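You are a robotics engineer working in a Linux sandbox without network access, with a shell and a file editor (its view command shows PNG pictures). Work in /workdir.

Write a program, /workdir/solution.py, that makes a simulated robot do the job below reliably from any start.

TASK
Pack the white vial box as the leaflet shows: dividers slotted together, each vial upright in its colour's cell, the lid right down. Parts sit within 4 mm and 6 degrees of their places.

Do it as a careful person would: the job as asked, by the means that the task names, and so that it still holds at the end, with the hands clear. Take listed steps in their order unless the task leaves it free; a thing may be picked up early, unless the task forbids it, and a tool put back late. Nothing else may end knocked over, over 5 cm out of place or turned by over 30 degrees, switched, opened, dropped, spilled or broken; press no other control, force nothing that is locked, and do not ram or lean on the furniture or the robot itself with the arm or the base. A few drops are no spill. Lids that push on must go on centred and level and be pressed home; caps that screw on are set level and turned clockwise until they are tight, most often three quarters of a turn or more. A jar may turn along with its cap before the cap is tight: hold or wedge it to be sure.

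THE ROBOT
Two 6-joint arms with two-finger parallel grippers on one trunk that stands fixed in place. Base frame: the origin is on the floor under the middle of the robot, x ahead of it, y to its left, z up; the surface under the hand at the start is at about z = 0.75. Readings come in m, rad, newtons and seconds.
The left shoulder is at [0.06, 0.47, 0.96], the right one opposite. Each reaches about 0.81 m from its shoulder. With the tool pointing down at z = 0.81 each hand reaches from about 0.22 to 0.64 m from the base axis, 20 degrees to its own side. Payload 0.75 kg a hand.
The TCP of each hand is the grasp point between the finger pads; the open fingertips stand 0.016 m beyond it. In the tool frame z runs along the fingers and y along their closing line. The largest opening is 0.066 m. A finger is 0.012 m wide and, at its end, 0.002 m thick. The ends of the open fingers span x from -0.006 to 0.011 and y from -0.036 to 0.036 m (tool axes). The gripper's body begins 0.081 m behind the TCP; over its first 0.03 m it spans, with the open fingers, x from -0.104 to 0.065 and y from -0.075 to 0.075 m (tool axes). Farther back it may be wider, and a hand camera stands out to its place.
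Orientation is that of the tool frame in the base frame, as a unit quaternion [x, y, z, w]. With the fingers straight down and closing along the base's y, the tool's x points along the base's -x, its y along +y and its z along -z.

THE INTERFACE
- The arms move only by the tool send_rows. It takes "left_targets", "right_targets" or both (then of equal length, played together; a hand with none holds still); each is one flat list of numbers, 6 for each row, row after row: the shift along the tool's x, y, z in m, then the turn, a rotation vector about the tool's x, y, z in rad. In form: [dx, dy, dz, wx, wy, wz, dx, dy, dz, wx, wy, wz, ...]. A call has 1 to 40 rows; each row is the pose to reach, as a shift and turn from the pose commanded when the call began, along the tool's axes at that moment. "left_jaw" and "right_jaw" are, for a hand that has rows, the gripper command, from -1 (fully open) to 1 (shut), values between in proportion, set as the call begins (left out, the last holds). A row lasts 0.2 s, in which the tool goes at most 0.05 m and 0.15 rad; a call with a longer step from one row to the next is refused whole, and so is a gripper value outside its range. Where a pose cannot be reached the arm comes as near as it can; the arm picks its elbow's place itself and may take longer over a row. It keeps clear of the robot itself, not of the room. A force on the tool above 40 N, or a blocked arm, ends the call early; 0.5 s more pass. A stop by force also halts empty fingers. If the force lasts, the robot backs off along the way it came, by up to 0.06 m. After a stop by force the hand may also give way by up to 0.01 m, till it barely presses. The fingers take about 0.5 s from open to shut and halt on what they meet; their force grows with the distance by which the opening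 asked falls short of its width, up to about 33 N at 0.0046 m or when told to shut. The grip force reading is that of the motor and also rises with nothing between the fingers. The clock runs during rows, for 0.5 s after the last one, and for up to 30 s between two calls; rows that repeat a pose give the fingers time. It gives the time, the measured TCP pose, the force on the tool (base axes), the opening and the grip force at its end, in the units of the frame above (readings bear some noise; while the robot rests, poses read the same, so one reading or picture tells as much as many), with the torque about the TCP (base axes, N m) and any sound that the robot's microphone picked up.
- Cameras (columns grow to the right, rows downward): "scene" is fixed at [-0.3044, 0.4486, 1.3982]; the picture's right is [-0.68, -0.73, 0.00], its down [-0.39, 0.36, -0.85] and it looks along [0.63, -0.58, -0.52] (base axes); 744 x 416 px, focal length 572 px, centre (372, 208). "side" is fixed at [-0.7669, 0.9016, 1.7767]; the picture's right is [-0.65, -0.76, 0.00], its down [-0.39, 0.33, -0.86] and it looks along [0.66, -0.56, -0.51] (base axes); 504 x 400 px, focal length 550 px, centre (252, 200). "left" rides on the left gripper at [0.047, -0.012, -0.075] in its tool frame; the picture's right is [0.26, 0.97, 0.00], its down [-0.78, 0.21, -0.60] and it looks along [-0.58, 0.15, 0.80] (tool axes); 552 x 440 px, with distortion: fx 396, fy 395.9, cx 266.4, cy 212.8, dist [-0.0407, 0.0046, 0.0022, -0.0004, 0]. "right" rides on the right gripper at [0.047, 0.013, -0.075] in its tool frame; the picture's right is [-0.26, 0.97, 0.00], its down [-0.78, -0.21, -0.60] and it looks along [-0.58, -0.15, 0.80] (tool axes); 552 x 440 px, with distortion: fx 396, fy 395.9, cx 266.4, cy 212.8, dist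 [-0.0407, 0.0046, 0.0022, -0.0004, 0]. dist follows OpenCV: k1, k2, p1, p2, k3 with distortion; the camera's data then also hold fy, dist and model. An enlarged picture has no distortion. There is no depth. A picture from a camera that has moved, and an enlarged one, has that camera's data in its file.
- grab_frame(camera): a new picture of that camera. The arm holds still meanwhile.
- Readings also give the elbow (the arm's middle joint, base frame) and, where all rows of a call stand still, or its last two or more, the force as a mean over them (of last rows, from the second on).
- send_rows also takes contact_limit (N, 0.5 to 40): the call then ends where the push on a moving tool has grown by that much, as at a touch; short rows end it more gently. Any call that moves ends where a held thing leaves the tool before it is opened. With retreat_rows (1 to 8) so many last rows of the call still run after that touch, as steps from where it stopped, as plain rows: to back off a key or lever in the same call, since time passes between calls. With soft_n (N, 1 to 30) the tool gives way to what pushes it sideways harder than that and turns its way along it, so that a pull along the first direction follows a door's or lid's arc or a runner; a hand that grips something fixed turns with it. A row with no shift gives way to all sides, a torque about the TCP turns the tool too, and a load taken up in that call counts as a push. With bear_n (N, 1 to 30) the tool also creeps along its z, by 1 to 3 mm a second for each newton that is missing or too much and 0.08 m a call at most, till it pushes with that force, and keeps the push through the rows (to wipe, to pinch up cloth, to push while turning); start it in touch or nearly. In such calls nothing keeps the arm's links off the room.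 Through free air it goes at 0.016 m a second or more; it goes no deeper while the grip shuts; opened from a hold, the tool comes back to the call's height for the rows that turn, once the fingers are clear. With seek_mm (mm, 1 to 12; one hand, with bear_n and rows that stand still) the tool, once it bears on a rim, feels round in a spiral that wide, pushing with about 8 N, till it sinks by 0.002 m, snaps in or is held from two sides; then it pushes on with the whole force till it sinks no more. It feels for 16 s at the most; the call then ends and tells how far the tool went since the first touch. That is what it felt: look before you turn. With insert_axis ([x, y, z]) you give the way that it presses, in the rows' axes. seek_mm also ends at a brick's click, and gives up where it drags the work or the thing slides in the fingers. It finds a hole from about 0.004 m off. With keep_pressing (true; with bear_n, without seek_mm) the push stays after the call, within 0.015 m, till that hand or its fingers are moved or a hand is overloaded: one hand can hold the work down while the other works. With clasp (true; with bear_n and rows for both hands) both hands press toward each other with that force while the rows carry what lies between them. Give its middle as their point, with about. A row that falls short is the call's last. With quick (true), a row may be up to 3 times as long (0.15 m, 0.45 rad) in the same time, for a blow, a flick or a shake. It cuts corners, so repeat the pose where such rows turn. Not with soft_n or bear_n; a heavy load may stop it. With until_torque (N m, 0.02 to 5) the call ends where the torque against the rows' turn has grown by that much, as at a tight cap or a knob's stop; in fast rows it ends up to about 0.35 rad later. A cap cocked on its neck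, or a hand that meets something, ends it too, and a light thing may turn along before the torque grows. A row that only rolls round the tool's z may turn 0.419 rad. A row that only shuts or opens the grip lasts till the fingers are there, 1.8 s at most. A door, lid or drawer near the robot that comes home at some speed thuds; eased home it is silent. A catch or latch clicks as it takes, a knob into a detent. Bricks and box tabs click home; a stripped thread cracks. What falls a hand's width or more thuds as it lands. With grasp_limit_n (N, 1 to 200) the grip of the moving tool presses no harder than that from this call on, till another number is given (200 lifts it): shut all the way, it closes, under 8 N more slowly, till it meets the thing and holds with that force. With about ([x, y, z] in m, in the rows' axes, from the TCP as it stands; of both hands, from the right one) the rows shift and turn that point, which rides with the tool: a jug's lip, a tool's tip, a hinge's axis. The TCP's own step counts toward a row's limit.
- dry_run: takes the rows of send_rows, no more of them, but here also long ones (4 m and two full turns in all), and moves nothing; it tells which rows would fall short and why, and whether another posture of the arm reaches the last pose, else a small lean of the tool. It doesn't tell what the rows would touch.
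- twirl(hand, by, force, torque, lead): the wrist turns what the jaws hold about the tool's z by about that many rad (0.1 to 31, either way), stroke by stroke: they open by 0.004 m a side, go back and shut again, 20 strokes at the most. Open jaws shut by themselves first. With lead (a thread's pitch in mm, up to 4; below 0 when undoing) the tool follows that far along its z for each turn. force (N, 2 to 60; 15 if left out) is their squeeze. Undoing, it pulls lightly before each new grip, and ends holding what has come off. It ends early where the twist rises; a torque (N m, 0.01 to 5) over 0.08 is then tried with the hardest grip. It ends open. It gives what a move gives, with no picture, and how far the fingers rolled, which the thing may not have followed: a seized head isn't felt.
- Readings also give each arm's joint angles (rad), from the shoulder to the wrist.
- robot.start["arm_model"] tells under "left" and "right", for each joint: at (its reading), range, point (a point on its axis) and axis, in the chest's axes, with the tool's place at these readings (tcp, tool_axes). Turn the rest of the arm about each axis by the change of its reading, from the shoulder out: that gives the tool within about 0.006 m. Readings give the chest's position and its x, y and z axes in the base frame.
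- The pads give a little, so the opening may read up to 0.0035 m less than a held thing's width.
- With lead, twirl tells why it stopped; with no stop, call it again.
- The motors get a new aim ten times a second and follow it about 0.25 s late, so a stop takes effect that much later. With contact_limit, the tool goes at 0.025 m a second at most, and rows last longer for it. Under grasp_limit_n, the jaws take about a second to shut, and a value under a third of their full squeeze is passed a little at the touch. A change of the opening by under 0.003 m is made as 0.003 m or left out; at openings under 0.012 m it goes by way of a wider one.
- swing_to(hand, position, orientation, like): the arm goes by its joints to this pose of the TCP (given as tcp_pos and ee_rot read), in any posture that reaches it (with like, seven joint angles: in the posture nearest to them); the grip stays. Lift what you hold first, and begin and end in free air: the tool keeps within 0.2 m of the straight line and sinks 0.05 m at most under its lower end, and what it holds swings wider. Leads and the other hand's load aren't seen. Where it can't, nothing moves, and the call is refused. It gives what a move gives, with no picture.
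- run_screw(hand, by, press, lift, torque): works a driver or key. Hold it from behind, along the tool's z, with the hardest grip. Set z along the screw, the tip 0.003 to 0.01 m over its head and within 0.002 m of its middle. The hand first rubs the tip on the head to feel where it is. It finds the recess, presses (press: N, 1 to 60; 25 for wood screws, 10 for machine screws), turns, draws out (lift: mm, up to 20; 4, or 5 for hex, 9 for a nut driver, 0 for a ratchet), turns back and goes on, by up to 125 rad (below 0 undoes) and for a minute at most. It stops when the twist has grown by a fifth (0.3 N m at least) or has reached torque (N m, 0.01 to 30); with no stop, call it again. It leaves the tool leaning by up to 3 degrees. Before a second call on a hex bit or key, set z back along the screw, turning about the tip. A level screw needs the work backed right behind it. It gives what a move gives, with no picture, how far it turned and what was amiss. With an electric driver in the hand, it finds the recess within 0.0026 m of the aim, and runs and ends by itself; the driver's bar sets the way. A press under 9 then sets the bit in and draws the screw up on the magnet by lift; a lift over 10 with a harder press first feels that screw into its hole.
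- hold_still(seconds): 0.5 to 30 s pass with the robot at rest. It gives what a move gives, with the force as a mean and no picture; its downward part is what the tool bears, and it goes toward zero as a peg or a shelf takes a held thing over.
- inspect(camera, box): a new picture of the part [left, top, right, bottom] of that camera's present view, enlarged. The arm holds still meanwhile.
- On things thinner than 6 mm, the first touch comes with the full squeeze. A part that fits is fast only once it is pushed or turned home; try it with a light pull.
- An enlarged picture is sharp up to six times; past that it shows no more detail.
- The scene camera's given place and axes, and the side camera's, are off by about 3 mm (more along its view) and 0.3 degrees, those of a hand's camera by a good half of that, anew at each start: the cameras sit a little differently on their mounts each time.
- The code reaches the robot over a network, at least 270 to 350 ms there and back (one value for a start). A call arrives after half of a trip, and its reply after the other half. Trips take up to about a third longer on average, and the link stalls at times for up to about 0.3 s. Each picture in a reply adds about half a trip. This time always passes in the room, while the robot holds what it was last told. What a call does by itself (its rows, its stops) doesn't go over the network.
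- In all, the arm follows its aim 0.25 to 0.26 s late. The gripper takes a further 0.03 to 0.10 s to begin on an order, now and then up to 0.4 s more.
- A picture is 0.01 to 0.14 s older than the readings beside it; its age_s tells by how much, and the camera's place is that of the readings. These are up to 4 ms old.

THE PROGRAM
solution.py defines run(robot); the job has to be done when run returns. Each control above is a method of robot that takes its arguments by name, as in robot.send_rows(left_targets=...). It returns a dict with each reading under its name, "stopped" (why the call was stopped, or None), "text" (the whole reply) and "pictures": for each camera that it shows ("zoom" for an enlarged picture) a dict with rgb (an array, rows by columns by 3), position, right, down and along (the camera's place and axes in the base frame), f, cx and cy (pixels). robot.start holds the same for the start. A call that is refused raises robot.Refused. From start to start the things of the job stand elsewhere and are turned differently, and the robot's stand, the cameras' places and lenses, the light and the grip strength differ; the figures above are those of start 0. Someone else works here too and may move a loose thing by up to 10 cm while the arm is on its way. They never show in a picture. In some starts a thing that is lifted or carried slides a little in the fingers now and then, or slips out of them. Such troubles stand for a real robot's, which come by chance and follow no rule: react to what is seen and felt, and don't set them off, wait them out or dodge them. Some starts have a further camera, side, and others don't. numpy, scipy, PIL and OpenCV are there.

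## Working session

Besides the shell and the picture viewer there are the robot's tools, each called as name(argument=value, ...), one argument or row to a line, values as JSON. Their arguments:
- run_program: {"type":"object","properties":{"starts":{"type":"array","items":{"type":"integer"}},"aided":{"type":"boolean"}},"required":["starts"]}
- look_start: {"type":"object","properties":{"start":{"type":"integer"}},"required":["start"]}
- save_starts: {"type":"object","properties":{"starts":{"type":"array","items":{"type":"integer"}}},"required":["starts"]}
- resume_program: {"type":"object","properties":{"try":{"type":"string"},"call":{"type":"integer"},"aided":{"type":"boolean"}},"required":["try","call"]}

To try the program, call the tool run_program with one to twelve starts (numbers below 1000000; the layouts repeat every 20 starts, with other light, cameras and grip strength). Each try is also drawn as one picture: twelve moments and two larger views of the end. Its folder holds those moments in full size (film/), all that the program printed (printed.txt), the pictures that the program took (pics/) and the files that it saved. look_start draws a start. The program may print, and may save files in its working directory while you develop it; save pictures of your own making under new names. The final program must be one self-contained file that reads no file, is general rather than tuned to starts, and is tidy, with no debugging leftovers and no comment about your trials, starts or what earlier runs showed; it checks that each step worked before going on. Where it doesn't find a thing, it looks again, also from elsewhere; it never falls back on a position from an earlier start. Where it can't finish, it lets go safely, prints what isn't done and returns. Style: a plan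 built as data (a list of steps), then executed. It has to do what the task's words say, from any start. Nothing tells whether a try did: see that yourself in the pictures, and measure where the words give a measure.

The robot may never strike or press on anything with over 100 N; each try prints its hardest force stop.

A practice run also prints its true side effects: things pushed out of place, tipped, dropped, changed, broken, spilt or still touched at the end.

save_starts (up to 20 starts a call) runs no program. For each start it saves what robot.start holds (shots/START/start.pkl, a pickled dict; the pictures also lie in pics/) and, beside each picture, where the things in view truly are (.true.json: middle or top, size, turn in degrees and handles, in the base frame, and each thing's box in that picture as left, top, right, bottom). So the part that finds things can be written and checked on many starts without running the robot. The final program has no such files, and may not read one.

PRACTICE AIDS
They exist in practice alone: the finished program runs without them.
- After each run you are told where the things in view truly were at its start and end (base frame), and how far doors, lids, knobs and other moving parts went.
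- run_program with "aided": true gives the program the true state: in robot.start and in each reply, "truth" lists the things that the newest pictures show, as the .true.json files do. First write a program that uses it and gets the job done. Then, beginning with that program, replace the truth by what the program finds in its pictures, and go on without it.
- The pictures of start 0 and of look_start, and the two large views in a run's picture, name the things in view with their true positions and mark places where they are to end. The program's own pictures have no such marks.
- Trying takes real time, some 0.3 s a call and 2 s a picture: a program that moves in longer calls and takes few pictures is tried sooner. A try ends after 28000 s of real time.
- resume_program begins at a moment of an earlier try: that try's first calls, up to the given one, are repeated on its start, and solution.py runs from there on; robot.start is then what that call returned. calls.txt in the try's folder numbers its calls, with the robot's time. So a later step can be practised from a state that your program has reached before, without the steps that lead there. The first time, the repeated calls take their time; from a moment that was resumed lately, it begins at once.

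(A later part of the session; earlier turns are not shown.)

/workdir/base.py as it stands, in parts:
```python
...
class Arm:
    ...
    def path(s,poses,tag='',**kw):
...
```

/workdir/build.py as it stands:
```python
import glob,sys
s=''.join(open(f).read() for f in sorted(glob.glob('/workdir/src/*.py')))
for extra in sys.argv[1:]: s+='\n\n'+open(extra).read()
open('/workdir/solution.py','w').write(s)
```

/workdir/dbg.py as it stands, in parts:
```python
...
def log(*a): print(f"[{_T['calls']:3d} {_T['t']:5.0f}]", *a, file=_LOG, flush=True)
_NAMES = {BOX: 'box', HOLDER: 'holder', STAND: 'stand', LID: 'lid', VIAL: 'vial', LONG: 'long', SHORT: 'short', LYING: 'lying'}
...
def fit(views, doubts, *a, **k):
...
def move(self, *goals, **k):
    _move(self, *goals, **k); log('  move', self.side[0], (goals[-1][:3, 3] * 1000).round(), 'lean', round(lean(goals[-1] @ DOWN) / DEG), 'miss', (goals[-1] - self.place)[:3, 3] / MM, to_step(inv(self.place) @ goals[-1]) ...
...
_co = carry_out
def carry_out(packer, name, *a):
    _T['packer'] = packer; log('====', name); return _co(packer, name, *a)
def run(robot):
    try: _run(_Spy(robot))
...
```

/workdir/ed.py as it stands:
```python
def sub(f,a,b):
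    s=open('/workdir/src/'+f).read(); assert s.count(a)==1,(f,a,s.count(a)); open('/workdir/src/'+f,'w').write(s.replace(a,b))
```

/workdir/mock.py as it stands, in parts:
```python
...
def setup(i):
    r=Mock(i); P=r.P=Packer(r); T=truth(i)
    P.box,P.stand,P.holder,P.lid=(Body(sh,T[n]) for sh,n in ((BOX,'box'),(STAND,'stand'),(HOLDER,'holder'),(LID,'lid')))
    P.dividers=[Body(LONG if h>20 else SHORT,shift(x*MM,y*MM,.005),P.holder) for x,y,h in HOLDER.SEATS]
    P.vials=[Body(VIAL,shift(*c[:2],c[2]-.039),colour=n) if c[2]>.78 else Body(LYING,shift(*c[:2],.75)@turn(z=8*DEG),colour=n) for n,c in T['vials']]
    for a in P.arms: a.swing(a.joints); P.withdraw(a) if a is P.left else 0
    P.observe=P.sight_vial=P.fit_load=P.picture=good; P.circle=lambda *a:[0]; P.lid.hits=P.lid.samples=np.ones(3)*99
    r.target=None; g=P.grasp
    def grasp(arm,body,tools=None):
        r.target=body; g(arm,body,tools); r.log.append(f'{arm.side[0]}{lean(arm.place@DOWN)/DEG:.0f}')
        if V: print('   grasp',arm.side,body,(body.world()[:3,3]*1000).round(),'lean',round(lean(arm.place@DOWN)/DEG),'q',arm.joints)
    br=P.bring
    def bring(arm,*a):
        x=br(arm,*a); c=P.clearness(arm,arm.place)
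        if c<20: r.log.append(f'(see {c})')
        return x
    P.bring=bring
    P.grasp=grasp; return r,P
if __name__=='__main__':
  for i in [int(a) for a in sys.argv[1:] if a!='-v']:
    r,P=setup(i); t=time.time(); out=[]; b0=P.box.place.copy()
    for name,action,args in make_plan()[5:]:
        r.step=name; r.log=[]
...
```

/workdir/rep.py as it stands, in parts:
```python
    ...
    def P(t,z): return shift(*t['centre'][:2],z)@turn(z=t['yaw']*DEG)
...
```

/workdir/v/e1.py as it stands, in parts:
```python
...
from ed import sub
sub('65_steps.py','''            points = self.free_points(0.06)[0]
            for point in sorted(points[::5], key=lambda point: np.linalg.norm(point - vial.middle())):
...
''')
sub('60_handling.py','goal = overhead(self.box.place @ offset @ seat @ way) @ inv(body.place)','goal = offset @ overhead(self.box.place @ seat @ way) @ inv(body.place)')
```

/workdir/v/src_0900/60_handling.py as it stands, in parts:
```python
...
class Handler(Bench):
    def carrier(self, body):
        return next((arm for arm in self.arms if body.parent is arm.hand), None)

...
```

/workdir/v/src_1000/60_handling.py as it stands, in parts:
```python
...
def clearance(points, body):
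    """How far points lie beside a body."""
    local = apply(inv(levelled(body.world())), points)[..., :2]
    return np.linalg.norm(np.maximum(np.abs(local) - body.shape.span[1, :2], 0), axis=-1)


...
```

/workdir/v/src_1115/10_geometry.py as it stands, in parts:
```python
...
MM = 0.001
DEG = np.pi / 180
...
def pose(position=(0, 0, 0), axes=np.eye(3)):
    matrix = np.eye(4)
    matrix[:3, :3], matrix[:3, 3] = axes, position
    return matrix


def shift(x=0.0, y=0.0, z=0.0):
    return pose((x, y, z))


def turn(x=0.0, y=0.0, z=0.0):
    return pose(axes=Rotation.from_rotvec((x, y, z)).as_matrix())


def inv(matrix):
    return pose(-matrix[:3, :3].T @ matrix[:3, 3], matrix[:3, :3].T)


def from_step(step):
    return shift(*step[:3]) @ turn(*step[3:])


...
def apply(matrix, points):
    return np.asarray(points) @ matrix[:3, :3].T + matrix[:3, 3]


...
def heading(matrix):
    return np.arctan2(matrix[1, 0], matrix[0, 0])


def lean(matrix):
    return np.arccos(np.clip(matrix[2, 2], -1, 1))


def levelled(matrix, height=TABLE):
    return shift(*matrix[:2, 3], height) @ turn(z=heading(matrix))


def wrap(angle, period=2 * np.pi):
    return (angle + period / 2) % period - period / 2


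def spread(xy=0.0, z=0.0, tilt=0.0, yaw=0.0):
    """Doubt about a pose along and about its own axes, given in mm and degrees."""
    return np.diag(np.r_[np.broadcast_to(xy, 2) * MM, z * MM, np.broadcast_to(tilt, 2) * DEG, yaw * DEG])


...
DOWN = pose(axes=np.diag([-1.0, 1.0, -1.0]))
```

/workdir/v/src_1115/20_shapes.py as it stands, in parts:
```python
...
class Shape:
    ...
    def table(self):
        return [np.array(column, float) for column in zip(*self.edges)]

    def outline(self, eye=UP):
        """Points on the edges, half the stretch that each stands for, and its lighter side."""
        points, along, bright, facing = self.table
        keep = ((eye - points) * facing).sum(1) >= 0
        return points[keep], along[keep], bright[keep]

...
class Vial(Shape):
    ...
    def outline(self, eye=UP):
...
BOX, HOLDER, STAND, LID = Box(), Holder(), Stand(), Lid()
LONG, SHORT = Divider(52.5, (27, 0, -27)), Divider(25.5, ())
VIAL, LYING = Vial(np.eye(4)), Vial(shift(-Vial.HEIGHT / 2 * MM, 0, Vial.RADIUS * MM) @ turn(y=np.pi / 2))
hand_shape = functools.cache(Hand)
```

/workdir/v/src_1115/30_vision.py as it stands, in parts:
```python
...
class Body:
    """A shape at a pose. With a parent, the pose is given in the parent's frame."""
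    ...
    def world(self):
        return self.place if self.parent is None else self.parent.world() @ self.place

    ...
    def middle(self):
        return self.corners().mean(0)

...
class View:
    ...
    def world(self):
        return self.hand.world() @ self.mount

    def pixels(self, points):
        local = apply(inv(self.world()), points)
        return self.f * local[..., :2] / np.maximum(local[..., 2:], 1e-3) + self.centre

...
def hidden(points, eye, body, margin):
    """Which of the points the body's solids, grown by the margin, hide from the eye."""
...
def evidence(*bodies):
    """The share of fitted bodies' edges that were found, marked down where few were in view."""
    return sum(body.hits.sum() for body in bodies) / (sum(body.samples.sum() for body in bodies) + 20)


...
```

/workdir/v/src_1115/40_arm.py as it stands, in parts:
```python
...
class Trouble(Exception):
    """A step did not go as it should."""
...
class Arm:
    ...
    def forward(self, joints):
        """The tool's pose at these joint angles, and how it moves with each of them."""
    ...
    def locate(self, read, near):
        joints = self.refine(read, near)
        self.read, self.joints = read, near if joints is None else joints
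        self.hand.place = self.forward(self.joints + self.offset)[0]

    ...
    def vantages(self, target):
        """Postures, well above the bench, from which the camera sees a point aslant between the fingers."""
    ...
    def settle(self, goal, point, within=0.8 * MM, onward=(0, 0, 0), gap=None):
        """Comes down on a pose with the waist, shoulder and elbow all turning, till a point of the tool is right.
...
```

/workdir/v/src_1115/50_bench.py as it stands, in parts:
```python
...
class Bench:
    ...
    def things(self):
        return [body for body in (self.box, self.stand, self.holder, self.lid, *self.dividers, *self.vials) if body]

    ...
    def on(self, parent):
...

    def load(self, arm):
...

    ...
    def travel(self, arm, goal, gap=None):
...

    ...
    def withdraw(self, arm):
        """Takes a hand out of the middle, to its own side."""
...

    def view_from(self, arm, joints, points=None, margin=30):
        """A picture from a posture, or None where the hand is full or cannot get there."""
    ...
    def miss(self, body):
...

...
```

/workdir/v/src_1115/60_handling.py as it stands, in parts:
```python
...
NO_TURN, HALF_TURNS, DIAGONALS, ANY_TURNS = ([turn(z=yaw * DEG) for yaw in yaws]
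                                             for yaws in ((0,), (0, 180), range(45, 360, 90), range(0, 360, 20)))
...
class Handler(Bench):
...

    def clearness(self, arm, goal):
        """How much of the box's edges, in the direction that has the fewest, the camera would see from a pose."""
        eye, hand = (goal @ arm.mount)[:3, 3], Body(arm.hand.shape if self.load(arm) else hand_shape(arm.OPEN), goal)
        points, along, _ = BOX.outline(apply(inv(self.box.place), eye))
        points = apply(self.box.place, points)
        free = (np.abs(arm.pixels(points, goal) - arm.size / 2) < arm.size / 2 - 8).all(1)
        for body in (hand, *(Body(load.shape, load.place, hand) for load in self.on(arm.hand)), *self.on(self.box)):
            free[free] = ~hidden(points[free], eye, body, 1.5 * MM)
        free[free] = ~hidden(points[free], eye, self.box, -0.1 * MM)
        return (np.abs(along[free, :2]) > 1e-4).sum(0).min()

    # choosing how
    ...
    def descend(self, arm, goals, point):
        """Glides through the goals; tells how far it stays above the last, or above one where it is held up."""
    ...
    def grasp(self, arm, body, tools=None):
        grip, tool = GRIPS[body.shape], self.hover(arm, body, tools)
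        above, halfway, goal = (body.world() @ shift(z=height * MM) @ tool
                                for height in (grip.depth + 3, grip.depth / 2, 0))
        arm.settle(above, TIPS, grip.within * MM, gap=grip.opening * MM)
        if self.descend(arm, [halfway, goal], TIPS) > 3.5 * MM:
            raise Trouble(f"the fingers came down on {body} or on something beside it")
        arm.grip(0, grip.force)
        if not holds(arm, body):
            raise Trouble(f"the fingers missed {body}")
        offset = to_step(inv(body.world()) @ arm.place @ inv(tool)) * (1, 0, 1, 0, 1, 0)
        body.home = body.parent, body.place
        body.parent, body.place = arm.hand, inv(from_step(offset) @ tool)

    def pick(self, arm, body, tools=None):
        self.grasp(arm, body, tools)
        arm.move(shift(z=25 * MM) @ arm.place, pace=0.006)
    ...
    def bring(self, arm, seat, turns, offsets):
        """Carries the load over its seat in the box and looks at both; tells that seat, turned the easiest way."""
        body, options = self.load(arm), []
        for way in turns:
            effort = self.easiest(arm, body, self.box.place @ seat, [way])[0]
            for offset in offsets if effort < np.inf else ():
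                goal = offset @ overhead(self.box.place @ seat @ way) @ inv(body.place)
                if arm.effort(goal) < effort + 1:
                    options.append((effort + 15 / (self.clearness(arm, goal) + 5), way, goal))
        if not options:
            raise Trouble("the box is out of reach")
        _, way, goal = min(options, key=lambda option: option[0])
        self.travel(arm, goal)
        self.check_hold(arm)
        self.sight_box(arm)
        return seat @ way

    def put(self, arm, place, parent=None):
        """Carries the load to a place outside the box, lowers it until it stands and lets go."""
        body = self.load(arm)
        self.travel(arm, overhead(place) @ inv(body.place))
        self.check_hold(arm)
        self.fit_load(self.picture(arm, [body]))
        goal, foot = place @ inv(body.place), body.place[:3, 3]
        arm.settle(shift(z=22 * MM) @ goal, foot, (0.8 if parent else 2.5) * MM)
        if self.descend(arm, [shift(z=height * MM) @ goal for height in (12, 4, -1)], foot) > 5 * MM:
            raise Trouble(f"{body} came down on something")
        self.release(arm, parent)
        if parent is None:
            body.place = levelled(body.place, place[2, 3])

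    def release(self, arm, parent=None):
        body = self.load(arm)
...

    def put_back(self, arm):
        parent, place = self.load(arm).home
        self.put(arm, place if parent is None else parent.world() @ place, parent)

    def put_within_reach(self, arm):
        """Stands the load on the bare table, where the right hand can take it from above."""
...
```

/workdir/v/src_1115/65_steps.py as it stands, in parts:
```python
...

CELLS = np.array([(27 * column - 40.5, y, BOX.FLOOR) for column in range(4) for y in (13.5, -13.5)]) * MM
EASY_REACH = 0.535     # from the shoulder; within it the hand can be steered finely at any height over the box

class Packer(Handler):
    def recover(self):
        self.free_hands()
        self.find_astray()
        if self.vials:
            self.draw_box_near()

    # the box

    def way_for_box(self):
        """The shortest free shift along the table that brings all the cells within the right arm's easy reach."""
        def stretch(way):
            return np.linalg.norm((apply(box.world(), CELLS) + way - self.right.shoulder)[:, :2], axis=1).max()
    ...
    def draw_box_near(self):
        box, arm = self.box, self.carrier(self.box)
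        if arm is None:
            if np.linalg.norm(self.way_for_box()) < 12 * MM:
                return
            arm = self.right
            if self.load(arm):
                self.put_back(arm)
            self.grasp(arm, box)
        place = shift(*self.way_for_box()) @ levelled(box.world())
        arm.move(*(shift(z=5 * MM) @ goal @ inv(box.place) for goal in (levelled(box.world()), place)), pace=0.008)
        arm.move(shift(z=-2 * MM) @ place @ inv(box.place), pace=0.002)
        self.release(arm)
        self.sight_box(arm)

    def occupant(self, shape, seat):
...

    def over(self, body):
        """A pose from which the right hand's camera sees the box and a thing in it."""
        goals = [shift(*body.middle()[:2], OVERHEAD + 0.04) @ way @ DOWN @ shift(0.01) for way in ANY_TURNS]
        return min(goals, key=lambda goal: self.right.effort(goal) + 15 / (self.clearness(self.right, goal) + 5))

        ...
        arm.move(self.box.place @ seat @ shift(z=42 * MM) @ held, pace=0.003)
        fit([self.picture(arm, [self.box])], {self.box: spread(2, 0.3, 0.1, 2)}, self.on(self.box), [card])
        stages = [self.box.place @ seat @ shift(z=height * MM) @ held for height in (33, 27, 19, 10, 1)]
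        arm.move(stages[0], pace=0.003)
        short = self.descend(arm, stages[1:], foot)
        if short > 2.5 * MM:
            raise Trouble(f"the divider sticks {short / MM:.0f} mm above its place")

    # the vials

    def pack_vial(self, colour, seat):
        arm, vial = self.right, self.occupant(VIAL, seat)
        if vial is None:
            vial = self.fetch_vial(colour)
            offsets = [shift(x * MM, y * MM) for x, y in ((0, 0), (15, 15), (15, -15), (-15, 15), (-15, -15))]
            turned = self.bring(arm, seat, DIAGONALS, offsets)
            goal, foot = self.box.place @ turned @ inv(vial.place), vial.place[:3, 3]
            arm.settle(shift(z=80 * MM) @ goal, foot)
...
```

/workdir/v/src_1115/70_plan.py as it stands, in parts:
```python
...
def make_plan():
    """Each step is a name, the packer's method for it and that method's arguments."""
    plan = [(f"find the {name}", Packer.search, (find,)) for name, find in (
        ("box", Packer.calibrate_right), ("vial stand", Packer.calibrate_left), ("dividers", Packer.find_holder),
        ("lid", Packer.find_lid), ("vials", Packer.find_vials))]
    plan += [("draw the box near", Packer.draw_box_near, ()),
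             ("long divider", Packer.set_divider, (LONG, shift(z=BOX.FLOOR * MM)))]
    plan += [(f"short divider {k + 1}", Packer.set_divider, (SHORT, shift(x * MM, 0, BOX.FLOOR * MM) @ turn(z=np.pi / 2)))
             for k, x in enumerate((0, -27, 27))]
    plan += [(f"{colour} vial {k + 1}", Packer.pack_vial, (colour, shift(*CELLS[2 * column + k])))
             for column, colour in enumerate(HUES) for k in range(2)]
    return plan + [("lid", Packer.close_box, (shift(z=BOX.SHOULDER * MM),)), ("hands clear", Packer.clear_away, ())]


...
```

View /workdir/v/m.png

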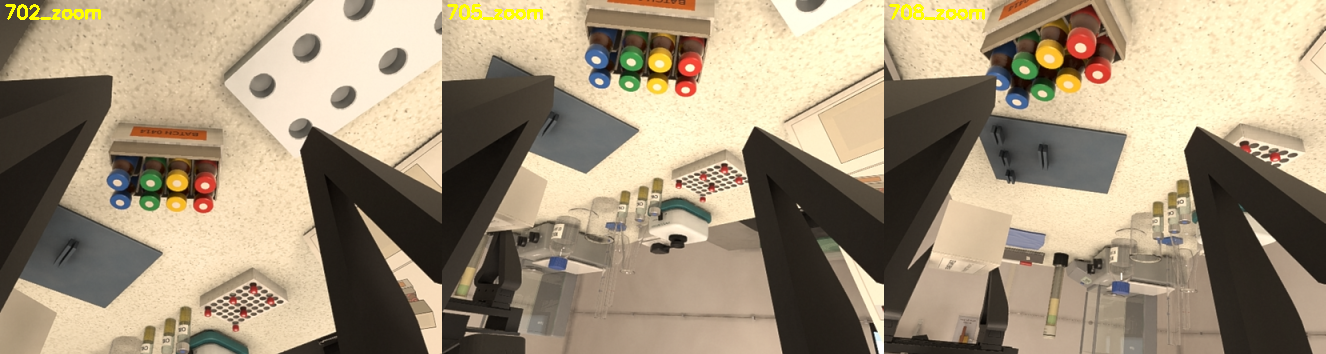

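```bash
cd /workdir && sed -n '592,597p' runs/035_start25/calls.txt | cut -c1-150; tail -2 runs/035_start25/calls.txt | cut -c1-150
cat > v/e2.py <<'EOF'
import sys; sys.path.insert(0,'/workdir')
from ed import sub
sub('60_handling.py','''        body.home = body.parent, body.place
        body.parent, body.place = arm.hand, inv(from_step(offset) @ tool)
''','''        body.home = body.parent, body.place
        body.parent, body.place = arm.hand, inv(from_step(offset) @ tool)
        if body.home[0] is self.holder:
            self.holder.place = body.world() @ inv(body.home[1])
''')
sub('60_handling.py','''        goal, foot = place @ inv(body.place), body.place[:3, 3]
        arm.settle(shift(z=22 * MM) @ goal, foot, (0.8 if parent else 2.5) * MM)
        if self.descend(arm, [shift(z=height * MM) @ goal for height in (12, 4, -1)], foot) > 5 * MM:
            raise Trouble(f"{body} came down on something")
        self.release(arm, parent)
        if parent is None:
            body.place = levelled(body.place, place[2, 3])
''','''        goal, foot = place @ inv(body.place), body.place[:3, 3]
        for _ in range(5 if parent else 1):
            arm.settle(shift(z=17 * MM) @ goal, foot, (0.6 if parent else 2.5) * MM)
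            if self.descend(arm, [shift(z=height * MM) @ goal for height in (9, 3, -1)], foot) < 5 * MM:
                self.release(arm, parent)
                body.place = body.home[1] if parent else levelled(body.place, place[2, 3])
                return
        raise Trouble(f"{body} came down on something")
''')
sub('60_handling.py','''    def put_back(self, arm):
        parent, place = self.load(arm).home
        self.put(arm, place if parent is None else parent.world() @ place, parent)

''','''    def put_aside(self, arm):
        """Frees a hand: a divider goes back between its rails, anything else on the table."""
        body = self.load(arm)
        if body in self.dividers:
            self.put(arm, self.holder.place @ body.home[1], self.holder)
        elif body:
            self.put_within_reach(arm)

''')
sub('65_steps.py','''            if self.load(arm):
                self.put_back(arm)
''','''            self.put_aside(arm)
''')
sub('65_steps.py','''            if self.load(arm):
                self.put_within_reach(arm)
            self.withdraw(arm)
''','''            self.put_aside(arm)
            self.withdraw(arm)
''')
sub('65_steps.py','''            self.draw_box_near()

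    # the box
''','''            self.draw_box_near()
            covered = not self.carrier(self.lid) and clearance(self.lid.middle(), self.box) < 10 * MM
            if all(card.parent is self.box for card in self.dividers) and not covered:
                self.square_dividers()

    # the box
''')
sub('65_steps.py','''    # the vials
''','''    def look_inside(self, arm):
        """Looks into the box along the short dividers; tells the one that has swung most in its slot, and how far."""
        def aside(joints):
            x, y, z = (inv(box.place) @ arm.forward(joints)[0] @ arm.mount)[:3, 3]
            return (abs(x) + 0.15 * abs(y)) / z + 0.1 * arm.whim * arm.dice.random()

        box, inside = self.box, self.on(self.box)
        view = self.view_from(arm, min(arm.vantages(box.middle()), key=aside, default=None), box.corners(), 15)
        if view is None:
            raise Trouble("the camera cannot look into the box")
        box.place = levelled(box.place)
        vials = {vial: spread(1.3, 0.5, 0.5) for vial in inside if vial.shape is VIAL}
        fit([view], {box: spread(2.5, 1, 0.3, 2)}, vials, inside)
        if evidence(box) < 0.3:
            self.miss(box)
        for vial, doubt in vials.items():
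            fit([view], {vial: doubt}, hiding=[box, *inside], tries=16)
        swings = {}
        for card in (card for card in inside if card.shape is SHORT):
            square = shift(round(card.place[0, 3] / PITCH) * PITCH, 0, BOX.FLOOR * MM) @ turn(z=np.pi / 2)
            guesses = [Body(SHORT, square @ turn(z=yaw * DEG), box) for yaw in range(-12, 13, 4)]
            for guess in guesses:
                fit([view], {guess: spread(0.3, 0.3, 0.4, 1.5)}, hiding={box, *inside} - {card}, tries=8)
            card.place = max(guesses, key=lambda guess: guess.hits.sum()).place
            swings[card] = heading(inv(square) @ card.place)
        return max(swings.items(), key=lambda item: abs(item[1]))

    def square_dividers(self):
        """Turns back the short dividers that have swung, each by a vial that it has pushed aside or else by itself."""
        arm = self.right
        self.put_aside(arm)
        for _ in range(5):
            card, swing = self.look_inside(arm)
            if abs(swing) < 4 * DEG:
                return
            corners = [np.array([-np.sign(swing), 1, 0]) * side for side in (1, -1)]
            pushed = [(self.occupant(VIAL, shift(*corner * PITCH / 2) @ card.place), corner) for corner in corners]
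            body, corner = next(((vial, corner) for vial, corner in pushed if vial), (card, 0))
            self.grasp(arm, body)
            yaw = heading(inv(self.box.place) @ body.world()) - swing * (body is card)
            place = shift(*card.place[:3, 3] + np.array([12.2, 13.5, 0]) * MM * corner) @ turn(z=yaw)
            goal = self.box.place @ shift(z=1 * MM) @ place @ inv(body.place)
            arm.move(goal, pace=0.002)
            self.release(arm, self.box)
        raise Trouble("a short divider stays askew")

    # the vials
''')
sub('65_steps.py','''CELLS = np.array([(27 * column - 40.5, y, BOX.FLOOR) for column in range(4) for y in (13.5, -13.5)]) * MM
''','''PITCH = 27 * MM        # between the box's cells
CELLS = np.array([((column - 1.5) * PITCH, row * PITCH, BOX.FLOOR * MM) for column in range(4) for row in (0.5, -0.5)])
''')
sub('70_plan.py','''    return plan + [("lid", Packer.close_box, (shift(z=BOX.SHOULDER * MM),)), ("hands clear", Packer.clear_away, ())]
''','''    return plan + [("dividers square", Packer.square_dividers, ()),
                   ("lid", Packer.close_box, (shift(z=BOX.SHOULDER * MM),)), ("hands clear", Packer.clear_away, ())]
''')
sub('70_plan.py','''    plan += [(f"short divider {k + 1}", Packer.set_divider, (SHORT, shift(x * MM, 0, BOX.FLOOR * MM) @ turn(z=np.pi / 2)))
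             for k, x in enumerate((0, -27, 27))]
''','''    plan += [(f"short divider {k + 1}", Packer.set_divider, (SHORT, shift(x, 0, BOX.FLOOR * MM) @ turn(z=np.pi / 2)))
             for k, x in enumerate((0, -PITCH, PITCH))]
''')
EOF
python3 v/e2.py
python3 - <<'EOF'
import re
s=open('/workdir/dbg.py').read()
s=s.replace('''def carry_out(packer, name, *a):
    _T['packer'] = packer; log('====', name); return _co(packer, name, *a)
''','''_FIELDS = ('offset', 'mount', 'plain_mount', 'aim', 'way', 'synced', 'joints', 'read', 'gap')
def _dump(P, name):
    T = P.things(); nodes = [P.left.hand, P.right.hand] + T
    pickle.dump(dict(call=_T['calls'], arms=[{k: getattr(a, k) for k in _FIELDS} for a in P.arms],
                     bodies=[(_NAMES[b.shape], b.place, b.parent and nodes.index(b.parent), b.colour, b.home[0] and nodes.index(b.home[0]), b.home[1]) for b in T]),
                open(f"state_{name.replace(' ', '_')}.pkl", 'wb'))
def _load(robot, folder, name):
    d = pickle.load(open(f"/workdir/runs/{folder}/state_{name.replace(' ', '_')}.pkl", 'rb'))
    robot.start = pickle.load(open(f'/workdir/runs/{folder}/state0.pkl', 'rb')); P = Packer(robot); shapes = {v: k for k, v in _NAMES.items()}
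    for a, f in zip(P.arms, d['arms']):
        a.__dict__.update(f); a.hand.shape = hand_shape(round(a.gap, 4)); a.locate(a.read, a.joints)
    T = [Body(shapes[b[0]], b[1], colour=b[3]) for b in d['bodies']]; nodes = [P.left.hand, P.right.hand] + T
    for t, b in zip(T, d['bodies']): t.parent = None if b[2] is None else nodes[b[2]]; t.home = (None if b[4] is None else nodes[b[4]], b[5])
    P.box, P.stand, P.holder, P.lid = T[:4]; P.dividers, P.vials = T[4:8], T[8:]; _T['packer'] = P; _T['calls'] = d['call']
    pickle.dump(robot.start, open('state0.pkl', 'wb'))
    return P
def carry_out(packer, name, *a):
    if not _T['calls']: pickle.dump({k: v for k, v in packer.left.robot.start.items()}, open('state0.pkl', 'wb'))
    if packer.vials: _dump(packer, name)
    _T['packer'] = packer; log('====', name); return _co(packer, name, *a)
_li = Packer.look_inside
def look_inside(self, arm):
    r = _li(self, arm)
    log('INSIDE', [(round(c.place[0, 3] / MM, 1), round(wrap(heading(c.place) - np.pi / 2, np.pi) / DEG, 1)) for c in self.dividers if c.shape is SHORT], 'eye', (inv(self.box.place) @ arm.place @ arm.mount)[:3, 3] / MM)
    return r
Packer.look_inside = look_inside
''')
open('/workdir/dbg.py','w').write(s)
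s=open('/workdir/mock.py').read()
s=s.replace("    P.bring=bring\n","""    P.bring=bring
    def li(arm):
        E=[(inv(P.box.place)@arm.forward(j)[0]@arm.mount)[:3,3] for j in arm.vantages(P.box.middle())]
        r.log.append(f'eye {(min(E,key=lambda e:(abs(e[0])+.15*abs(e[1]))/e[2])*1000).round()} of {len(E)}'); return None,0
    P.look_inside=li
""")
open('/workdir/mock.py','w').write(s)
EOF
(python3 mock.py 0 1 2 3 4 5 6 7 8 9)> v/a.txt & python3 mock.py 10 11 12 13 14 15 16 17 18 19 > v/b.txt; wait; cat v/a.txt v/b.txt | sed 's/l0>r0 //g'
```

```text
592 938.2 s inspect
593 940.1 s hold_still
594 940.5 s inspect
595 945.8 s send_rows
596 947.4 s hold_still
597 947.7 s inspect
677 1085.8 s inspect
678 1089.8 s send_rows
0 15s 449 box [-6. -6.]  r0 r0 r0 r0 r0 eye [ -26. -162.  303.] of 32 r0  {} 
1 15s 450 box [-7. -5.]  r0 r0 r0 r0 r0 eye [  11. -163.  303.] of 45 r0  {} 
2 14s 428 box [-7. -5.]  r0 r0 r0 r0 r0 r0 eye [   1. -164.  303.] of 40 r0  {} 
3 15s 459 box [-50. -32.] r0 r0 r0 r0 r0 r0 r12>r0 eye [-153.  -57.  303.] of 14 r0  {} 
4 16s 480 box [-41. -19.] r0 r0 r0 r0 r0 r12>r0 eye [ -71. -147.  303.] of 19 r0  {} 
5 16s 444 box [-8. -3.]  r0 r0 r0 r0 r12>r0 r0 r0 r24>r0 eye [ -34. -169.  298.] of 54 r24>r0  {} 
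6 19s 500 box [-17. -15.] r0 r0 r0 r0 r0 r12>r0 eye [  -2. -164.  303.] of 45 r24>r0  {} 
7 20s 480 box [-18. -34.] r0 r0 r0 r0 r0 r12>r0 eye [  19. -162.  303.] of 30 r0  {} 
8 18s 424 box [-8. -3.]  r0 r0 r0 r0 r12>r0 l0>r0>(see 19) r0 r0 r24>r0 eye [ -32. -169.  298.] of 56 r0  {} 
9 17s 461 box [-31.  -8.] r0 r0 r0 r0 r0 r0 eye [ -64. -151.  303.] of 22 r0  {} 
10 15s 482 box [-91. -49.] r0 r0 r0 r0 r0 eye [136.  91. 303.] of 11 r0  {} 
11 17s 504 box [-180.  -41.] r24 r0 r0 r0 r0 eye [153.  59. 303.] of 13 r24>r0  {} 
12 16s 462 box [-59. -42.] r0 r0 r0 r0 r0 r0 eye [ -23. -162.  303.] of 32 r0  {} 
13 16s 461 box [-38. -24.] r0 r0 r0 r0 r0 r0 eye [  27. -162.  303.] of 36 r0  {} 
14 15s 449 box [-9. -3.]  r0 r0 r0 r0 r0 eye [ -37. -159.  303.] of 31 r0  {} 
15 17s 466 box [-5. -6.]  r0 r0 r0 r0 r12>r0 r12>r0 eye [ -23. -162.  303.] of 41 r0  {} 
16 15s 460 box [-67. -35.] r0 r0 r0 r0 r0 r0 eye [143. -80. 303.] of 13 r0  {} 
17 17s 482 box [-58. -53.] r0 r0 r0 r0 r0 eye [  35. -160.  303.] of 32 r0  {} 
18 16s 448 box [-9. -2.]  r0 r0 r0 r0 r12>r0 r0 eye [ -37. -159.  303.] of 36 r0  {} 
19 29s 490 box [-8. -4.]  r0 r0 r0 r0 r0>r45>r0 eye [  22. -161.  304.] of 31 r0>(see 15)  {} 
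```

```bash
cd /workdir && cat > v/e3.py <<'EOF'
import sys; sys.path.insert(0,'/workdir')
from ed import sub
sub('60_handling.py','''    def clearness(self, arm, goal):
        """How much of the box's edges, in the direction that has the fewest, the camera would see from a pose."""
        eye, hand = (goal @ arm.mount)[:3, 3], Body(arm.hand.shape if self.load(arm) else hand_shape(arm.OPEN), goal)
        points, along, _ = BOX.outline(apply(inv(self.box.place), eye))
        points = apply(self.box.place, points)
        free = (np.abs(arm.pixels(points, goal) - arm.size / 2) < arm.size / 2 - 8).all(1)
        for body in (hand, *(Body(load.shape, load.place, hand) for load in self.on(arm.hand)), *self.on(self.box)):
            free[free] = ~hidden(points[free], eye, body, 1.5 * MM)
        free[free] = ~hidden(points[free], eye, self.box, -0.1 * MM)
        return (np.abs(along[free, :2]) > 1e-4).sum(0).min()
''','''    def in_sight(self, arm, goal, body):
        """How many stretches of edge along its x and along its y the box, or a thing in it, would show from a pose."""
        eye, hand = (goal @ arm.mount)[:3, 3], Body(arm.hand.shape if self.load(arm) else hand_shape(arm.OPEN), goal)
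        points, along, _ = body.shape.outline(apply(inv(body.world()), eye))
        points, loads = apply(body.world(), points), [Body(load.shape, load.place, hand) for load in self.on(arm.hand)]
        free = (np.abs(arm.pixels(points, goal) - arm.size / 2) < arm.size / 2 - 8).all(1)
        for other in (hand, *loads, *self.on(self.box), self.box):
            free[free] = ~hidden(points[free], eye, other, -0.1 * MM if other is body else 1.5 * MM)
        return (np.abs(along[free, :2]) > 1e-4).sum(0)

    def blindness(self, arm, goal):
        """The cost, like an effort, of how little the camera would see of the box from a pose."""
        return 15 / (self.in_sight(arm, goal, self.box).min() + 5)
''')
sub('60_handling.py','options.append((effort + 15 / (self.clearness(arm, goal) + 5), way, goal))','options.append((effort + self.blindness(arm, goal), way, goal))')
sub('65_steps.py','self.right.effort(goal) + 15 / (self.clearness(self.right, goal) + 5))','self.right.effort(goal) + self.blindness(self.right, goal))')
s=open('/workdir/src/65_steps.py').read()
a=s.index('    def look_inside'); b=s.index('        box.place = levelled(box.place)\n        vials')
s=s[:a]+'''    def look_inside(self, arm):
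        """Looks into the box along the short dividers; tells the one that has swung most in its slot, and how far."""
        def cost(goal):
            effort = arm.effort(goal)
            return effort if effort > 4 else effort + 100 / (min(self.in_sight(arm, goal, card)[0] for card in cards) + 3)

        box, inside = self.box, self.on(self.box)
        cards, eyes = [card for card in inside if card.shape is SHORT], [(0, y / 100, 0.22) for y in range(-9, 10, 3)]
        goals = [shift(*eye) @ way @ turn(y=pitch * DEG) @ DOWN @ shift(*-arm.mount[:3, 3])
                 for eye in apply(box.place, eyes) for way in ANY_TURNS for pitch in (0, 20)]
        self.travel(arm, min(goals, key=cost), arm.OPEN)
        view = arm.look(box.corners())
'''+s[b:]
s=s.replace('for card in (card for card in inside if card.shape is SHORT):','for card in cards:')
s=s.replace("return effort if effort > 4 else effort + 100 / (min(self.in_sight(arm, goal, card)[0] for card in cards) + 3)","seen = min(self.in_sight(arm, goal, card)[0] for card in cards) if effort < 4 else 0\n            return effort + 100 / (seen + 3)")
open('/workdir/src/65_steps.py','w').write(s)
s=open('/workdir/mock.py').read()
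s=s.replace("c=P.clearness(arm,arm.place)","c=P.in_sight(arm,arm.place,P.box).min()")
a=s.index('    def li(arm)'); b=s.index('    P.look_inside=li')
s=s[:a]+'''    li0=P.look_inside
    def li(arm):
        class Done(Exception): pass
        def look(*a): raise Done
        arm.look=look
        try: li0(arm)
        except Done: pass
        r.log.append(f'eye {((inv(P.box.place)@arm.place@arm.mount)[:3,3]*1000).round()} lean {lean(arm.place@DOWN)/DEG:.0f} {[int(P.in_sight(arm,arm.place,c)[0]) for c in P.dividers[1:]]} box {P.in_sight(arm,arm.place,P.box)}'); return None,0
'''+s[b:]
open('/workdir/mock.py','w').write(s)
EOF
python3 v/e3.py; (python3 mock.py 0 3 4 5 9)> v/a.txt & python3 mock.py 10 11 12 16 17 > v/b.txt; wait; cat v/a.txt v/b.txt | sed 's/l0>r0 //g'
```

```text
0 16s 450 box [-6. -6.]  r0 r0 r0 r0 r0 eye [  0. -60. 220.] lean 20 [11, 11, 24] box [218  19] r0  {} 
3 16s 460 box [-50. -32.] r0 r0 r0 r0 r0 r0 r12>r0 eye [  0. -60. 220.] lean 20 [24, 11, 11] box [215  19] r0  {} 
4 17s 481 box [-41. -19.] r0 r0 r0 r0 r0 r12>r0 eye [  0. -60. 220.] lean 20 [24, 11, 11] box [218  19] r0  {} 
5 18s 445 box [-8. -3.]  r0 r0 r0 r0 r12>r0 r0 r0 r24>r0 eye [  0. -60. 220.] lean 20 [24, 11, 11] box [218  19] r24>r0  {} 
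9 18s 462 box [-31.  -8.] r0 r0 r0 r0 r0 r0 eye [  0. -60. 220.] lean 20 [24, 11, 11] box [217  19] r0  {} 
10 17s 483 box [-91. -49.] r0 r0 r0 r0 r0 eye [  0.  60. 220.] lean 20 [24, 11, 11] box [141  11] r0  {} 
11 18s 505 box [-180.  -41.] r24 r0 r0 r0 r0 eye [  0. -60. 220.] lean 20 [24, 11, 11] box [215  19] r24>r0  {} 
12 16s 464 box [-59. -42.] r0 r0 r0 r0 r0 r0 eye [  0. -60. 220.] lean 20 [23, 11, 11] box [213  22] r0  {} 
16 15s 461 box [-67. -35.] r0 r0 r0 r0 r0 r0 eye [  0. -60. 220.] lean 20 [24, 11, 11] box [215  19] r0  {} 
17 18s 484 box [-58. -53.] r0 r0 r0 r0 r0 eye [  0. -60. 220.] lean 20 [11, 11, 24] box [218  19] r0  {} 
```

```bash
cd /workdir && python3 build.py dbg.py && cp -r src v/src_1230
```

```text
(no output)
```

run_program(
  starts=[21,42,24,26,28,30],
)

```text
start 21: the program ran to its end; ended at 1109 s after 681 calls; force stops 0; side effects: none; picture: runs/036_start21/film.png
truly, at the start (base frame, m): white vial box middle [0.419, -0.129, 0.778], turned -78.0 degrees; long card divider middle [0.365, -0.325, 0.78], turned -69.0 degrees; short card divider middle [0.288, -0.305, 0.78], turned -69.0 degrees; short card divider middle [0.311, -0.367, 0.78], turned -69.0 degrees; short card divider middle [0.335, -0.429, 0.78], turned -69.0 degrees; white box lid middle [0.473, -0.29, 0.78], turned -18.0 degrees; red sealed vial middle [0.422, 0.165, 0.793], turned -90.0 degrees; red sealed vial middle [0.358, 0.115, 0.793], turned -90.0 degrees; yellow sealed vial middle [0.358, 0.215, 0.793], turned -90.0 degrees; yellow sealed vial middle [0.422, 0.065, 0.793], turned -90.0 degrees; green sealed vial middle [0.322, -0.125, 0.789], turned -166.0 degrees; green sealed vial middle [0.422, 0.215, 0.793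], turned -90.0 degrees; blue sealed vial middle [0.422, 0.115, 0.793], turned -90.0 degrees; blue sealed vial middle [0.358, 0.165, 0.793], turned -90.0 degrees; vial stand middle [0.39, 0.14, 0.761], turned -90.0 degrees; divider holder middle [0.382, -0.341, 0.759], turned -69.0 degrees
truly, at the end (base frame, m): white vial box middle [0.413, -0.133, 0.778], turned -76.0 degrees; long card divider middle [0.413, -0.133, 0.778], turned -76.0 degrees; white box lid middle [0.414, -0.132, 0.809], turned 104.0 degrees; red sealed vial middle [0.39, -0.096, 0.792], turned 179.0 degrees; red sealed vial middle [0.417, -0.09, 0.792], turned -111.0 degrees; yellow sealed vial middle [0.423, -0.117, 0.792], turned -121.0 degrees; yellow sealed vial middle [0.397, -0.122, 0.792], turned -162.0 degrees; green sealed vial middle [0.431, -0.142, 0.792], turned -177.0 degrees; green sealed vial middle [0.403, -0.15, 0.792], turned -162.0 degrees; blue sealed vial middle [0.409, -0.175, 0.792], turned -141.0 degrees; blue sealed vial middle [0.436, -0.168, 0.792], turned 39.0 degrees; divider holder middle [0.38, -0.341, 0.759], turned -69.0 degrees; headspace cap middle [0.605, -0.31, 0.821], turned -90.0 degrees; vial stand middle [0.388, 0.141, 0.761], turned -90.0 degrees; headspace cap middle [0.613, -0.362, 0.821], turned -90.0 degrees; headspace cap middle [0.605, -0.414, 0.821], turned -90.0 degrees
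The box is packed.

start 42: the program ran to its end; ended at 1057 s after 649 calls; force stops 0; side effects: none; picture: runs/036_start42/film.png
truly, at the start (base frame, m): white vial box middle [0.371, -0.168, 0.778], turned -75.0 degrees; long card divider middle [0.322, -0.369, 0.78], turned -93.0 degrees; short card divider middle [0.26, -0.32, 0.78], turned -93.0 degrees; short card divider middle [0.257, -0.385, 0.78], turned -93.0 degrees; short card divider middle [0.253, -0.451, 0.78], turned -93.0 degrees; white box lid middle [0.431, -0.38, 0.78], turned -105.0 degrees; red sealed vial middle [0.372, 0.115, 0.793], turned -90.0 degrees; red sealed vial middle [0.308, 0.065, 0.793], turned -90.0 degrees; yellow sealed vial middle [0.308, 0.165, 0.793], turned -90.0 degrees; yellow sealed vial middle [0.355, -0.023, 0.789], turned 152.0 degrees; green sealed vial middle [0.216, -0.067, 0.789], turned 136.0 degrees; green sealed vial middle [0.372, 0.165, 0.793], turned -90.0 degrees; blue sealed vial middle [0.372, 0.065, 0.793], turned -90.0 degrees; blue sealed vial middle [0.308, 0.115, 0.793], turned -90.0 degrees; vial stand middle [0.34, 0.09, 0.761], turned -90.0 degrees; vial box leaflet middle [0.574, 0.084, 0.883], turned -99.0 degrees
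truly, at the end (base frame, m): white vial box middle [0.365, -0.173, 0.778], turned -75.0 degrees; long card divider middle [0.365, -0.173, 0.778], turned -75.0 degrees; short card divider middle [0.365, -0.173, 0.778], turned -165.0 degrees; short card divider middle [0.372, -0.199, 0.778], turned 13.0 degrees; short card divider middle [0.358, -0.147, 0.778], turned 15.0 degrees; white box lid middle [0.365, -0.172, 0.809], turned -75.0 degrees; red sealed vial middle [0.367, -0.131, 0.792], turned 179.0 degrees; red sealed vial middle [0.342, -0.138, 0.792], turned -120.0 degrees; yellow sealed vial middle [0.348, -0.164, 0.792], turned -160.0 degrees; yellow sealed vial middle [0.375, -0.157, 0.792], turned -179.0 degrees; green sealed vial middle [0.382, -0.183, 0.792], turned 105.0 degrees; green sealed vial middle [0.356, -0.191, 0.792], turned -140.0 degrees; blue sealed vial middle [0.389, -0.21, 0.792], turned -120.0 degrees; blue sealed vial middle [0.363, -0.217, 0.792], turned -140.0 degrees; divider holder middle [0.333, -0.389, 0.759], turned -93.0 degrees; headspace cap middle [0.555, -0.36, 0.821], turned -90.0 degrees
The box is packed.

start 24: the program ran to its end; ended at 1143 s after 715 calls; force stops 0; side effects: none; picture: runs/036_start24/film.png
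truly, at the start (base frame, m): white vial box middle [0.367, -0.06, 0.778], turned -107.0 degrees; long card divider middle [0.322, -0.275, 0.78], turned -84.0 degrees; short card divider middle [0.253, -0.235, 0.78], turned -84.0 degrees; short card divider middle [0.259, -0.301, 0.78], turned -84.0 degrees; short card divider middle [0.266, -0.367, 0.78], turned -84.0 degrees; white box lid middle [0.422, -0.276, 0.78], turned -106.0 degrees; red sealed vial middle [0.372, 0.215, 0.793], turned -90.0 degrees; red sealed vial middle [0.308, 0.165, 0.793], turned -90.0 degrees; yellow sealed vial middle [0.308, 0.265, 0.793], turned -90.0 degrees; yellow sealed vial middle [0.306, 0.04, 0.789], turned 103.0 degrees; green sealed vial middle [0.308, 0.115, 0.793], turned -90.0 degrees; green sealed vial middle [0.35, 0.366, 0.789], turned -157.0 degrees; blue sealed vial middle [0.372, 0.165, 0.793], turned -90.0 degrees; blue sealed vial middle [0.308, 0.215, 0.793], turned -90.0 degrees; headspace cap middle [0.555, -0.26, 0.821], turned -90.0 degrees; vial cap middle [0.554, -0.143, 0.782], turned -90.0 degrees
truly, at the end (base frame, m): white vial box middle [0.351, -0.094, 0.778], turned -107.0 degrees; long card divider middle [0.351, -0.095, 0.778], turned -107.0 degrees; short card divider middle [0.344, -0.12, 0.778], turned -18.0 degrees; short card divider middle [0.351, -0.095, 0.778], turned -21.0 degrees; short card divider middle [0.359, -0.069, 0.778], turned -16.0 degrees; white box lid middle [0.352, -0.094, 0.809], turned -107.0 degrees; red sealed vial middle [0.376, -0.059, 0.792], turned -171.0 degrees; red sealed vial middle [0.35, -0.053, 0.792], turned -171.0 degrees; yellow sealed vial middle [0.343, -0.078, 0.792], turned -152.0 degrees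; yellow sealed vial middle [0.367, -0.088, 0.792], turned 1.0 degrees; green sealed vial middle [0.335, -0.103, 0.792], turned -22.0 degrees; green sealed vial middle [0.36, -0.113, 0.792], turned 164.0 degrees; blue sealed vial middle [0.354, -0.137, 0.792], turned -122.0 degrees; blue sealed vial middle [0.327, -0.129, 0.792], turned -142.0 degrees; divider holder middle [0.333, -0.294, 0.759], turned -84.0 degrees; vial stand middle [0.339, 0.191, 0.761], turned -90.0 degrees
The box is packed.

start 26: the program ran to its end; ended at 1224 s after 728 calls; force stops 0; side effects: none; picture: runs/036_start26/film.png
truly, at the start (base frame, m): white vial box middle [0.419, -0.115, 0.778], turned -74.0 degrees; long card divider middle [0.381, -0.316, 0.78], turned -86.0 degrees; short card divider middle [0.313, -0.274, 0.78], turned -86.0 degrees; short card divider middle [0.318, -0.34, 0.78], turned -86.0 degrees; short card divider middle [0.322, -0.406, 0.78], turned -86.0 degrees; white box lid middle [0.509, -0.371, 0.78], turned -20.0 degrees; red sealed vial middle [0.422, 0.165, 0.793], turned -90.0 degrees; red sealed vial middle [0.358, 0.115, 0.793], turned -90.0 degrees; yellow sealed vial middle [0.358, 0.215, 0.793], turned -90.0 degrees; yellow sealed vial middle [0.422, 0.065, 0.793], turned -90.0 degrees; green sealed vial middle [0.402, -0.007, 0.789], turned 9.0 degrees; green sealed vial middle [0.285, 0.196, 0.789], turned -177.0 degrees; blue sealed vial middle [0.422, 0.115, 0.793], turned -90.0 degrees; blue sealed vial middle [0.358, 0.165, 0.793], turned -90.0 degrees; vial stand middle [0.39, 0.14, 0.761], turned -90.0 degrees; divider holder middle [0.392, -0.335, 0.759], turned -86.0 degrees
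truly, at the end (base frame, m): white vial box middle [0.398, -0.129, 0.778], turned -74.0 degrees; long card divider middle [0.398, -0.13, 0.778], turned -74.0 degrees; short card divider middle [0.398, -0.129, 0.778], turned -164.0 degrees; short card divider middle [0.405, -0.156, 0.778], turned 15.0 degrees; short card divider middle [0.39, -0.104, 0.778], turned 16.0 degrees; white box lid middle [0.398, -0.129, 0.809], turned -74.0 degrees; red sealed vial middle [0.374, -0.094, 0.792], turned -118.0 degrees; red sealed vial middle [0.4, -0.086, 0.792], turned -168.0 degrees; yellow sealed vial middle [0.407, -0.114, 0.792], turned -118.0 degrees; yellow sealed vial middle [0.382, -0.12, 0.792], turned -158.0 degrees; green sealed vial middle [0.388, -0.147, 0.792], turned 5.0 degrees; green sealed vial middle [0.414, -0.139, 0.792], turned 168.0 degrees; blue sealed vial middle [0.421, -0.165, 0.792], turned -118.0 degrees; blue sealed vial middle [0.397, -0.172, 0.792], turned -47.0 degrees; divider holder middle [0.39, -0.336, 0.759], turned -86.0 degrees; vial stand middle [0.389, 0.14, 0.761], turned -90.0 degrees
The box is packed.

start 28: the program ran to its end; ended at 1052 s after 636 calls; force stops 0; side effects: none; picture: runs/036_start28/film.png
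truly, at the start (base frame, m): white vial box middle [0.423, -0.21, 0.778], turned -91.0 degrees; long card divider middle [0.354, -0.421, 0.78], turned -114.0 degrees; short card divider middle [0.312, -0.353, 0.78], turned -114.0 degrees; short card divider middle [0.286, -0.414, 0.78], turned -114.0 degrees; short card divider middle [0.259, -0.474, 0.78], turned -114.0 degrees; white box lid middle [0.445, -0.481, 0.78], turned 57.0 degrees; red sealed vial middle [0.422, 0.065, 0.793], turned -90.0 degrees; red sealed vial middle [0.358, 0.015, 0.793], turned -90.0 degrees; yellow sealed vial middle [0.358, 0.115, 0.793], turned -90.0 degrees; yellow sealed vial middle [0.415, -0.096, 0.789], turned 68.0 degrees; green sealed vial middle [0.358, -0.035, 0.793], turned -90.0 degrees; green sealed vial middle [0.422, 0.115, 0.793], turned -90.0 degrees; blue sealed vial middle [0.422, 0.015, 0.793], turned -90.0 degrees; blue sealed vial middle [0.358, 0.065, 0.793], turned -90.0 degrees; vial stand middle [0.39, 0.04, 0.761], turned -90.0 degrees; vial box leaflet middle [0.629, 0.013, 0.883], turned -102.0 degrees
truly, at the end (base frame, m): white vial box middle [0.415, -0.213, 0.778], turned -90.0 degrees; long card divider middle [0.415, -0.213, 0.778], turned -89.0 degrees; short card divider middle [0.414, -0.213, 0.778], turned -178.0 degrees; short card divider middle [0.415, -0.24, 0.778], turned 0.0 degrees; short card divider middle [0.414, -0.185, 0.778], turned 0.0 degrees; white box lid middle [0.415, -0.212, 0.809], turned 91.0 degrees; red sealed vial middle [0.401, -0.171, 0.792], turned -154.0 degrees; red sealed vial middle [0.427, -0.171, 0.792], turned -14.0 degrees; yellow sealed vial middle [0.401, -0.199, 0.792], turned -154.0 degrees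; yellow sealed vial middle [0.428, -0.199, 0.792], turned 4.0 degrees; green sealed vial middle [0.428, -0.226, 0.792], turned -73.0 degrees; green sealed vial middle [0.4, -0.226, 0.792], turned -43.0 degrees; blue sealed vial middle [0.401, -0.253, 0.792], turned -134.0 degrees; blue sealed vial middle [0.427, -0.252, 0.792], turned -34.0 degrees; divider holder middle [0.355, -0.444, 0.759], turned -113.0 degrees; headspace cap middle [0.605, -0.41, 0.821], turned -90.0 degrees
The box is packed.

start 30: the program ran to its end; ended at 1186 s after 723 calls; force stops 0; side effects: none; picture: runs/036_start30/film.png
truly, at the start (base frame, m): white vial box middle [0.368, 0.0, 0.778], turned -108.0 degrees; long card divider middle [0.336, -0.219, 0.78], turned -85.0 degrees; short card divider middle [0.267, -0.18, 0.78], turned -85.0 degrees; short card divider middle [0.274, -0.245, 0.78], turned -85.0 degrees; short card divider middle [0.28, -0.311, 0.78], turned -85.0 degrees; white box lid middle [0.464, -0.231, 0.78], turned 33.0 degrees; red sealed vial middle [0.372, 0.265, 0.793], turned -90.0 degrees; red sealed vial middle [0.308, 0.215, 0.793], turned -90.0 degrees; yellow sealed vial middle [0.308, 0.315, 0.793], turned -90.0 degrees; yellow sealed vial middle [0.372, 0.165, 0.793], turned -90.0 degrees; green sealed vial middle [0.279, 0.109, 0.789], turned -152.0 degrees; green sealed vial middle [0.369, 0.354, 0.789], turned 104.0 degrees; blue sealed vial middle [0.372, 0.215, 0.793], turned -90.0 degrees; blue sealed vial middle [0.308, 0.265, 0.793], turned -90.0 degrees; vial cap middle [0.554, -0.05, 0.782], turned -90.0 degrees; vial cap middle [0.554, -0.093, 0.782], turned -90.0 degrees
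truly, at the end (base frame, m): white vial box middle [0.288, -0.05, 0.778], turned -107.0 degrees; long card divider middle [0.289, -0.05, 0.778], turned -107.0 degrees; short card divider middle [0.288, -0.049, 0.778], turned -15.0 degrees; short card divider middle [0.281, -0.076, 0.778], turned -17.0 degrees; short card divider middle [0.296, -0.024, 0.778], turned -17.0 degrees; white box lid middle [0.288, -0.05, 0.809], turned 73.0 degrees; red sealed vial middle [0.287, -0.008, 0.792], turned -103.0 degrees; red sealed vial middle [0.313, -0.014, 0.792], turned -172.0 degrees; yellow sealed vial middle [0.28, -0.033, 0.792], turned -122.0 degrees; yellow sealed vial middle [0.305, -0.041, 0.792], turned -102.0 degrees; green sealed vial middle [0.271, -0.058, 0.792], turned 76.0 degrees; green sealed vial middle [0.297, -0.067, 0.792], turned -18.0 degrees; blue sealed vial middle [0.289, -0.091, 0.792], turned -142.0 degrees; blue sealed vial middle [0.263, -0.084, 0.792], turned -122.0 degrees; vial stand middle [0.337, 0.242, 0.761], turned -90.0 degrees; divider holder middle [0.347, -0.239, 0.759], turned -84.0 degrees
The box is packed.
```

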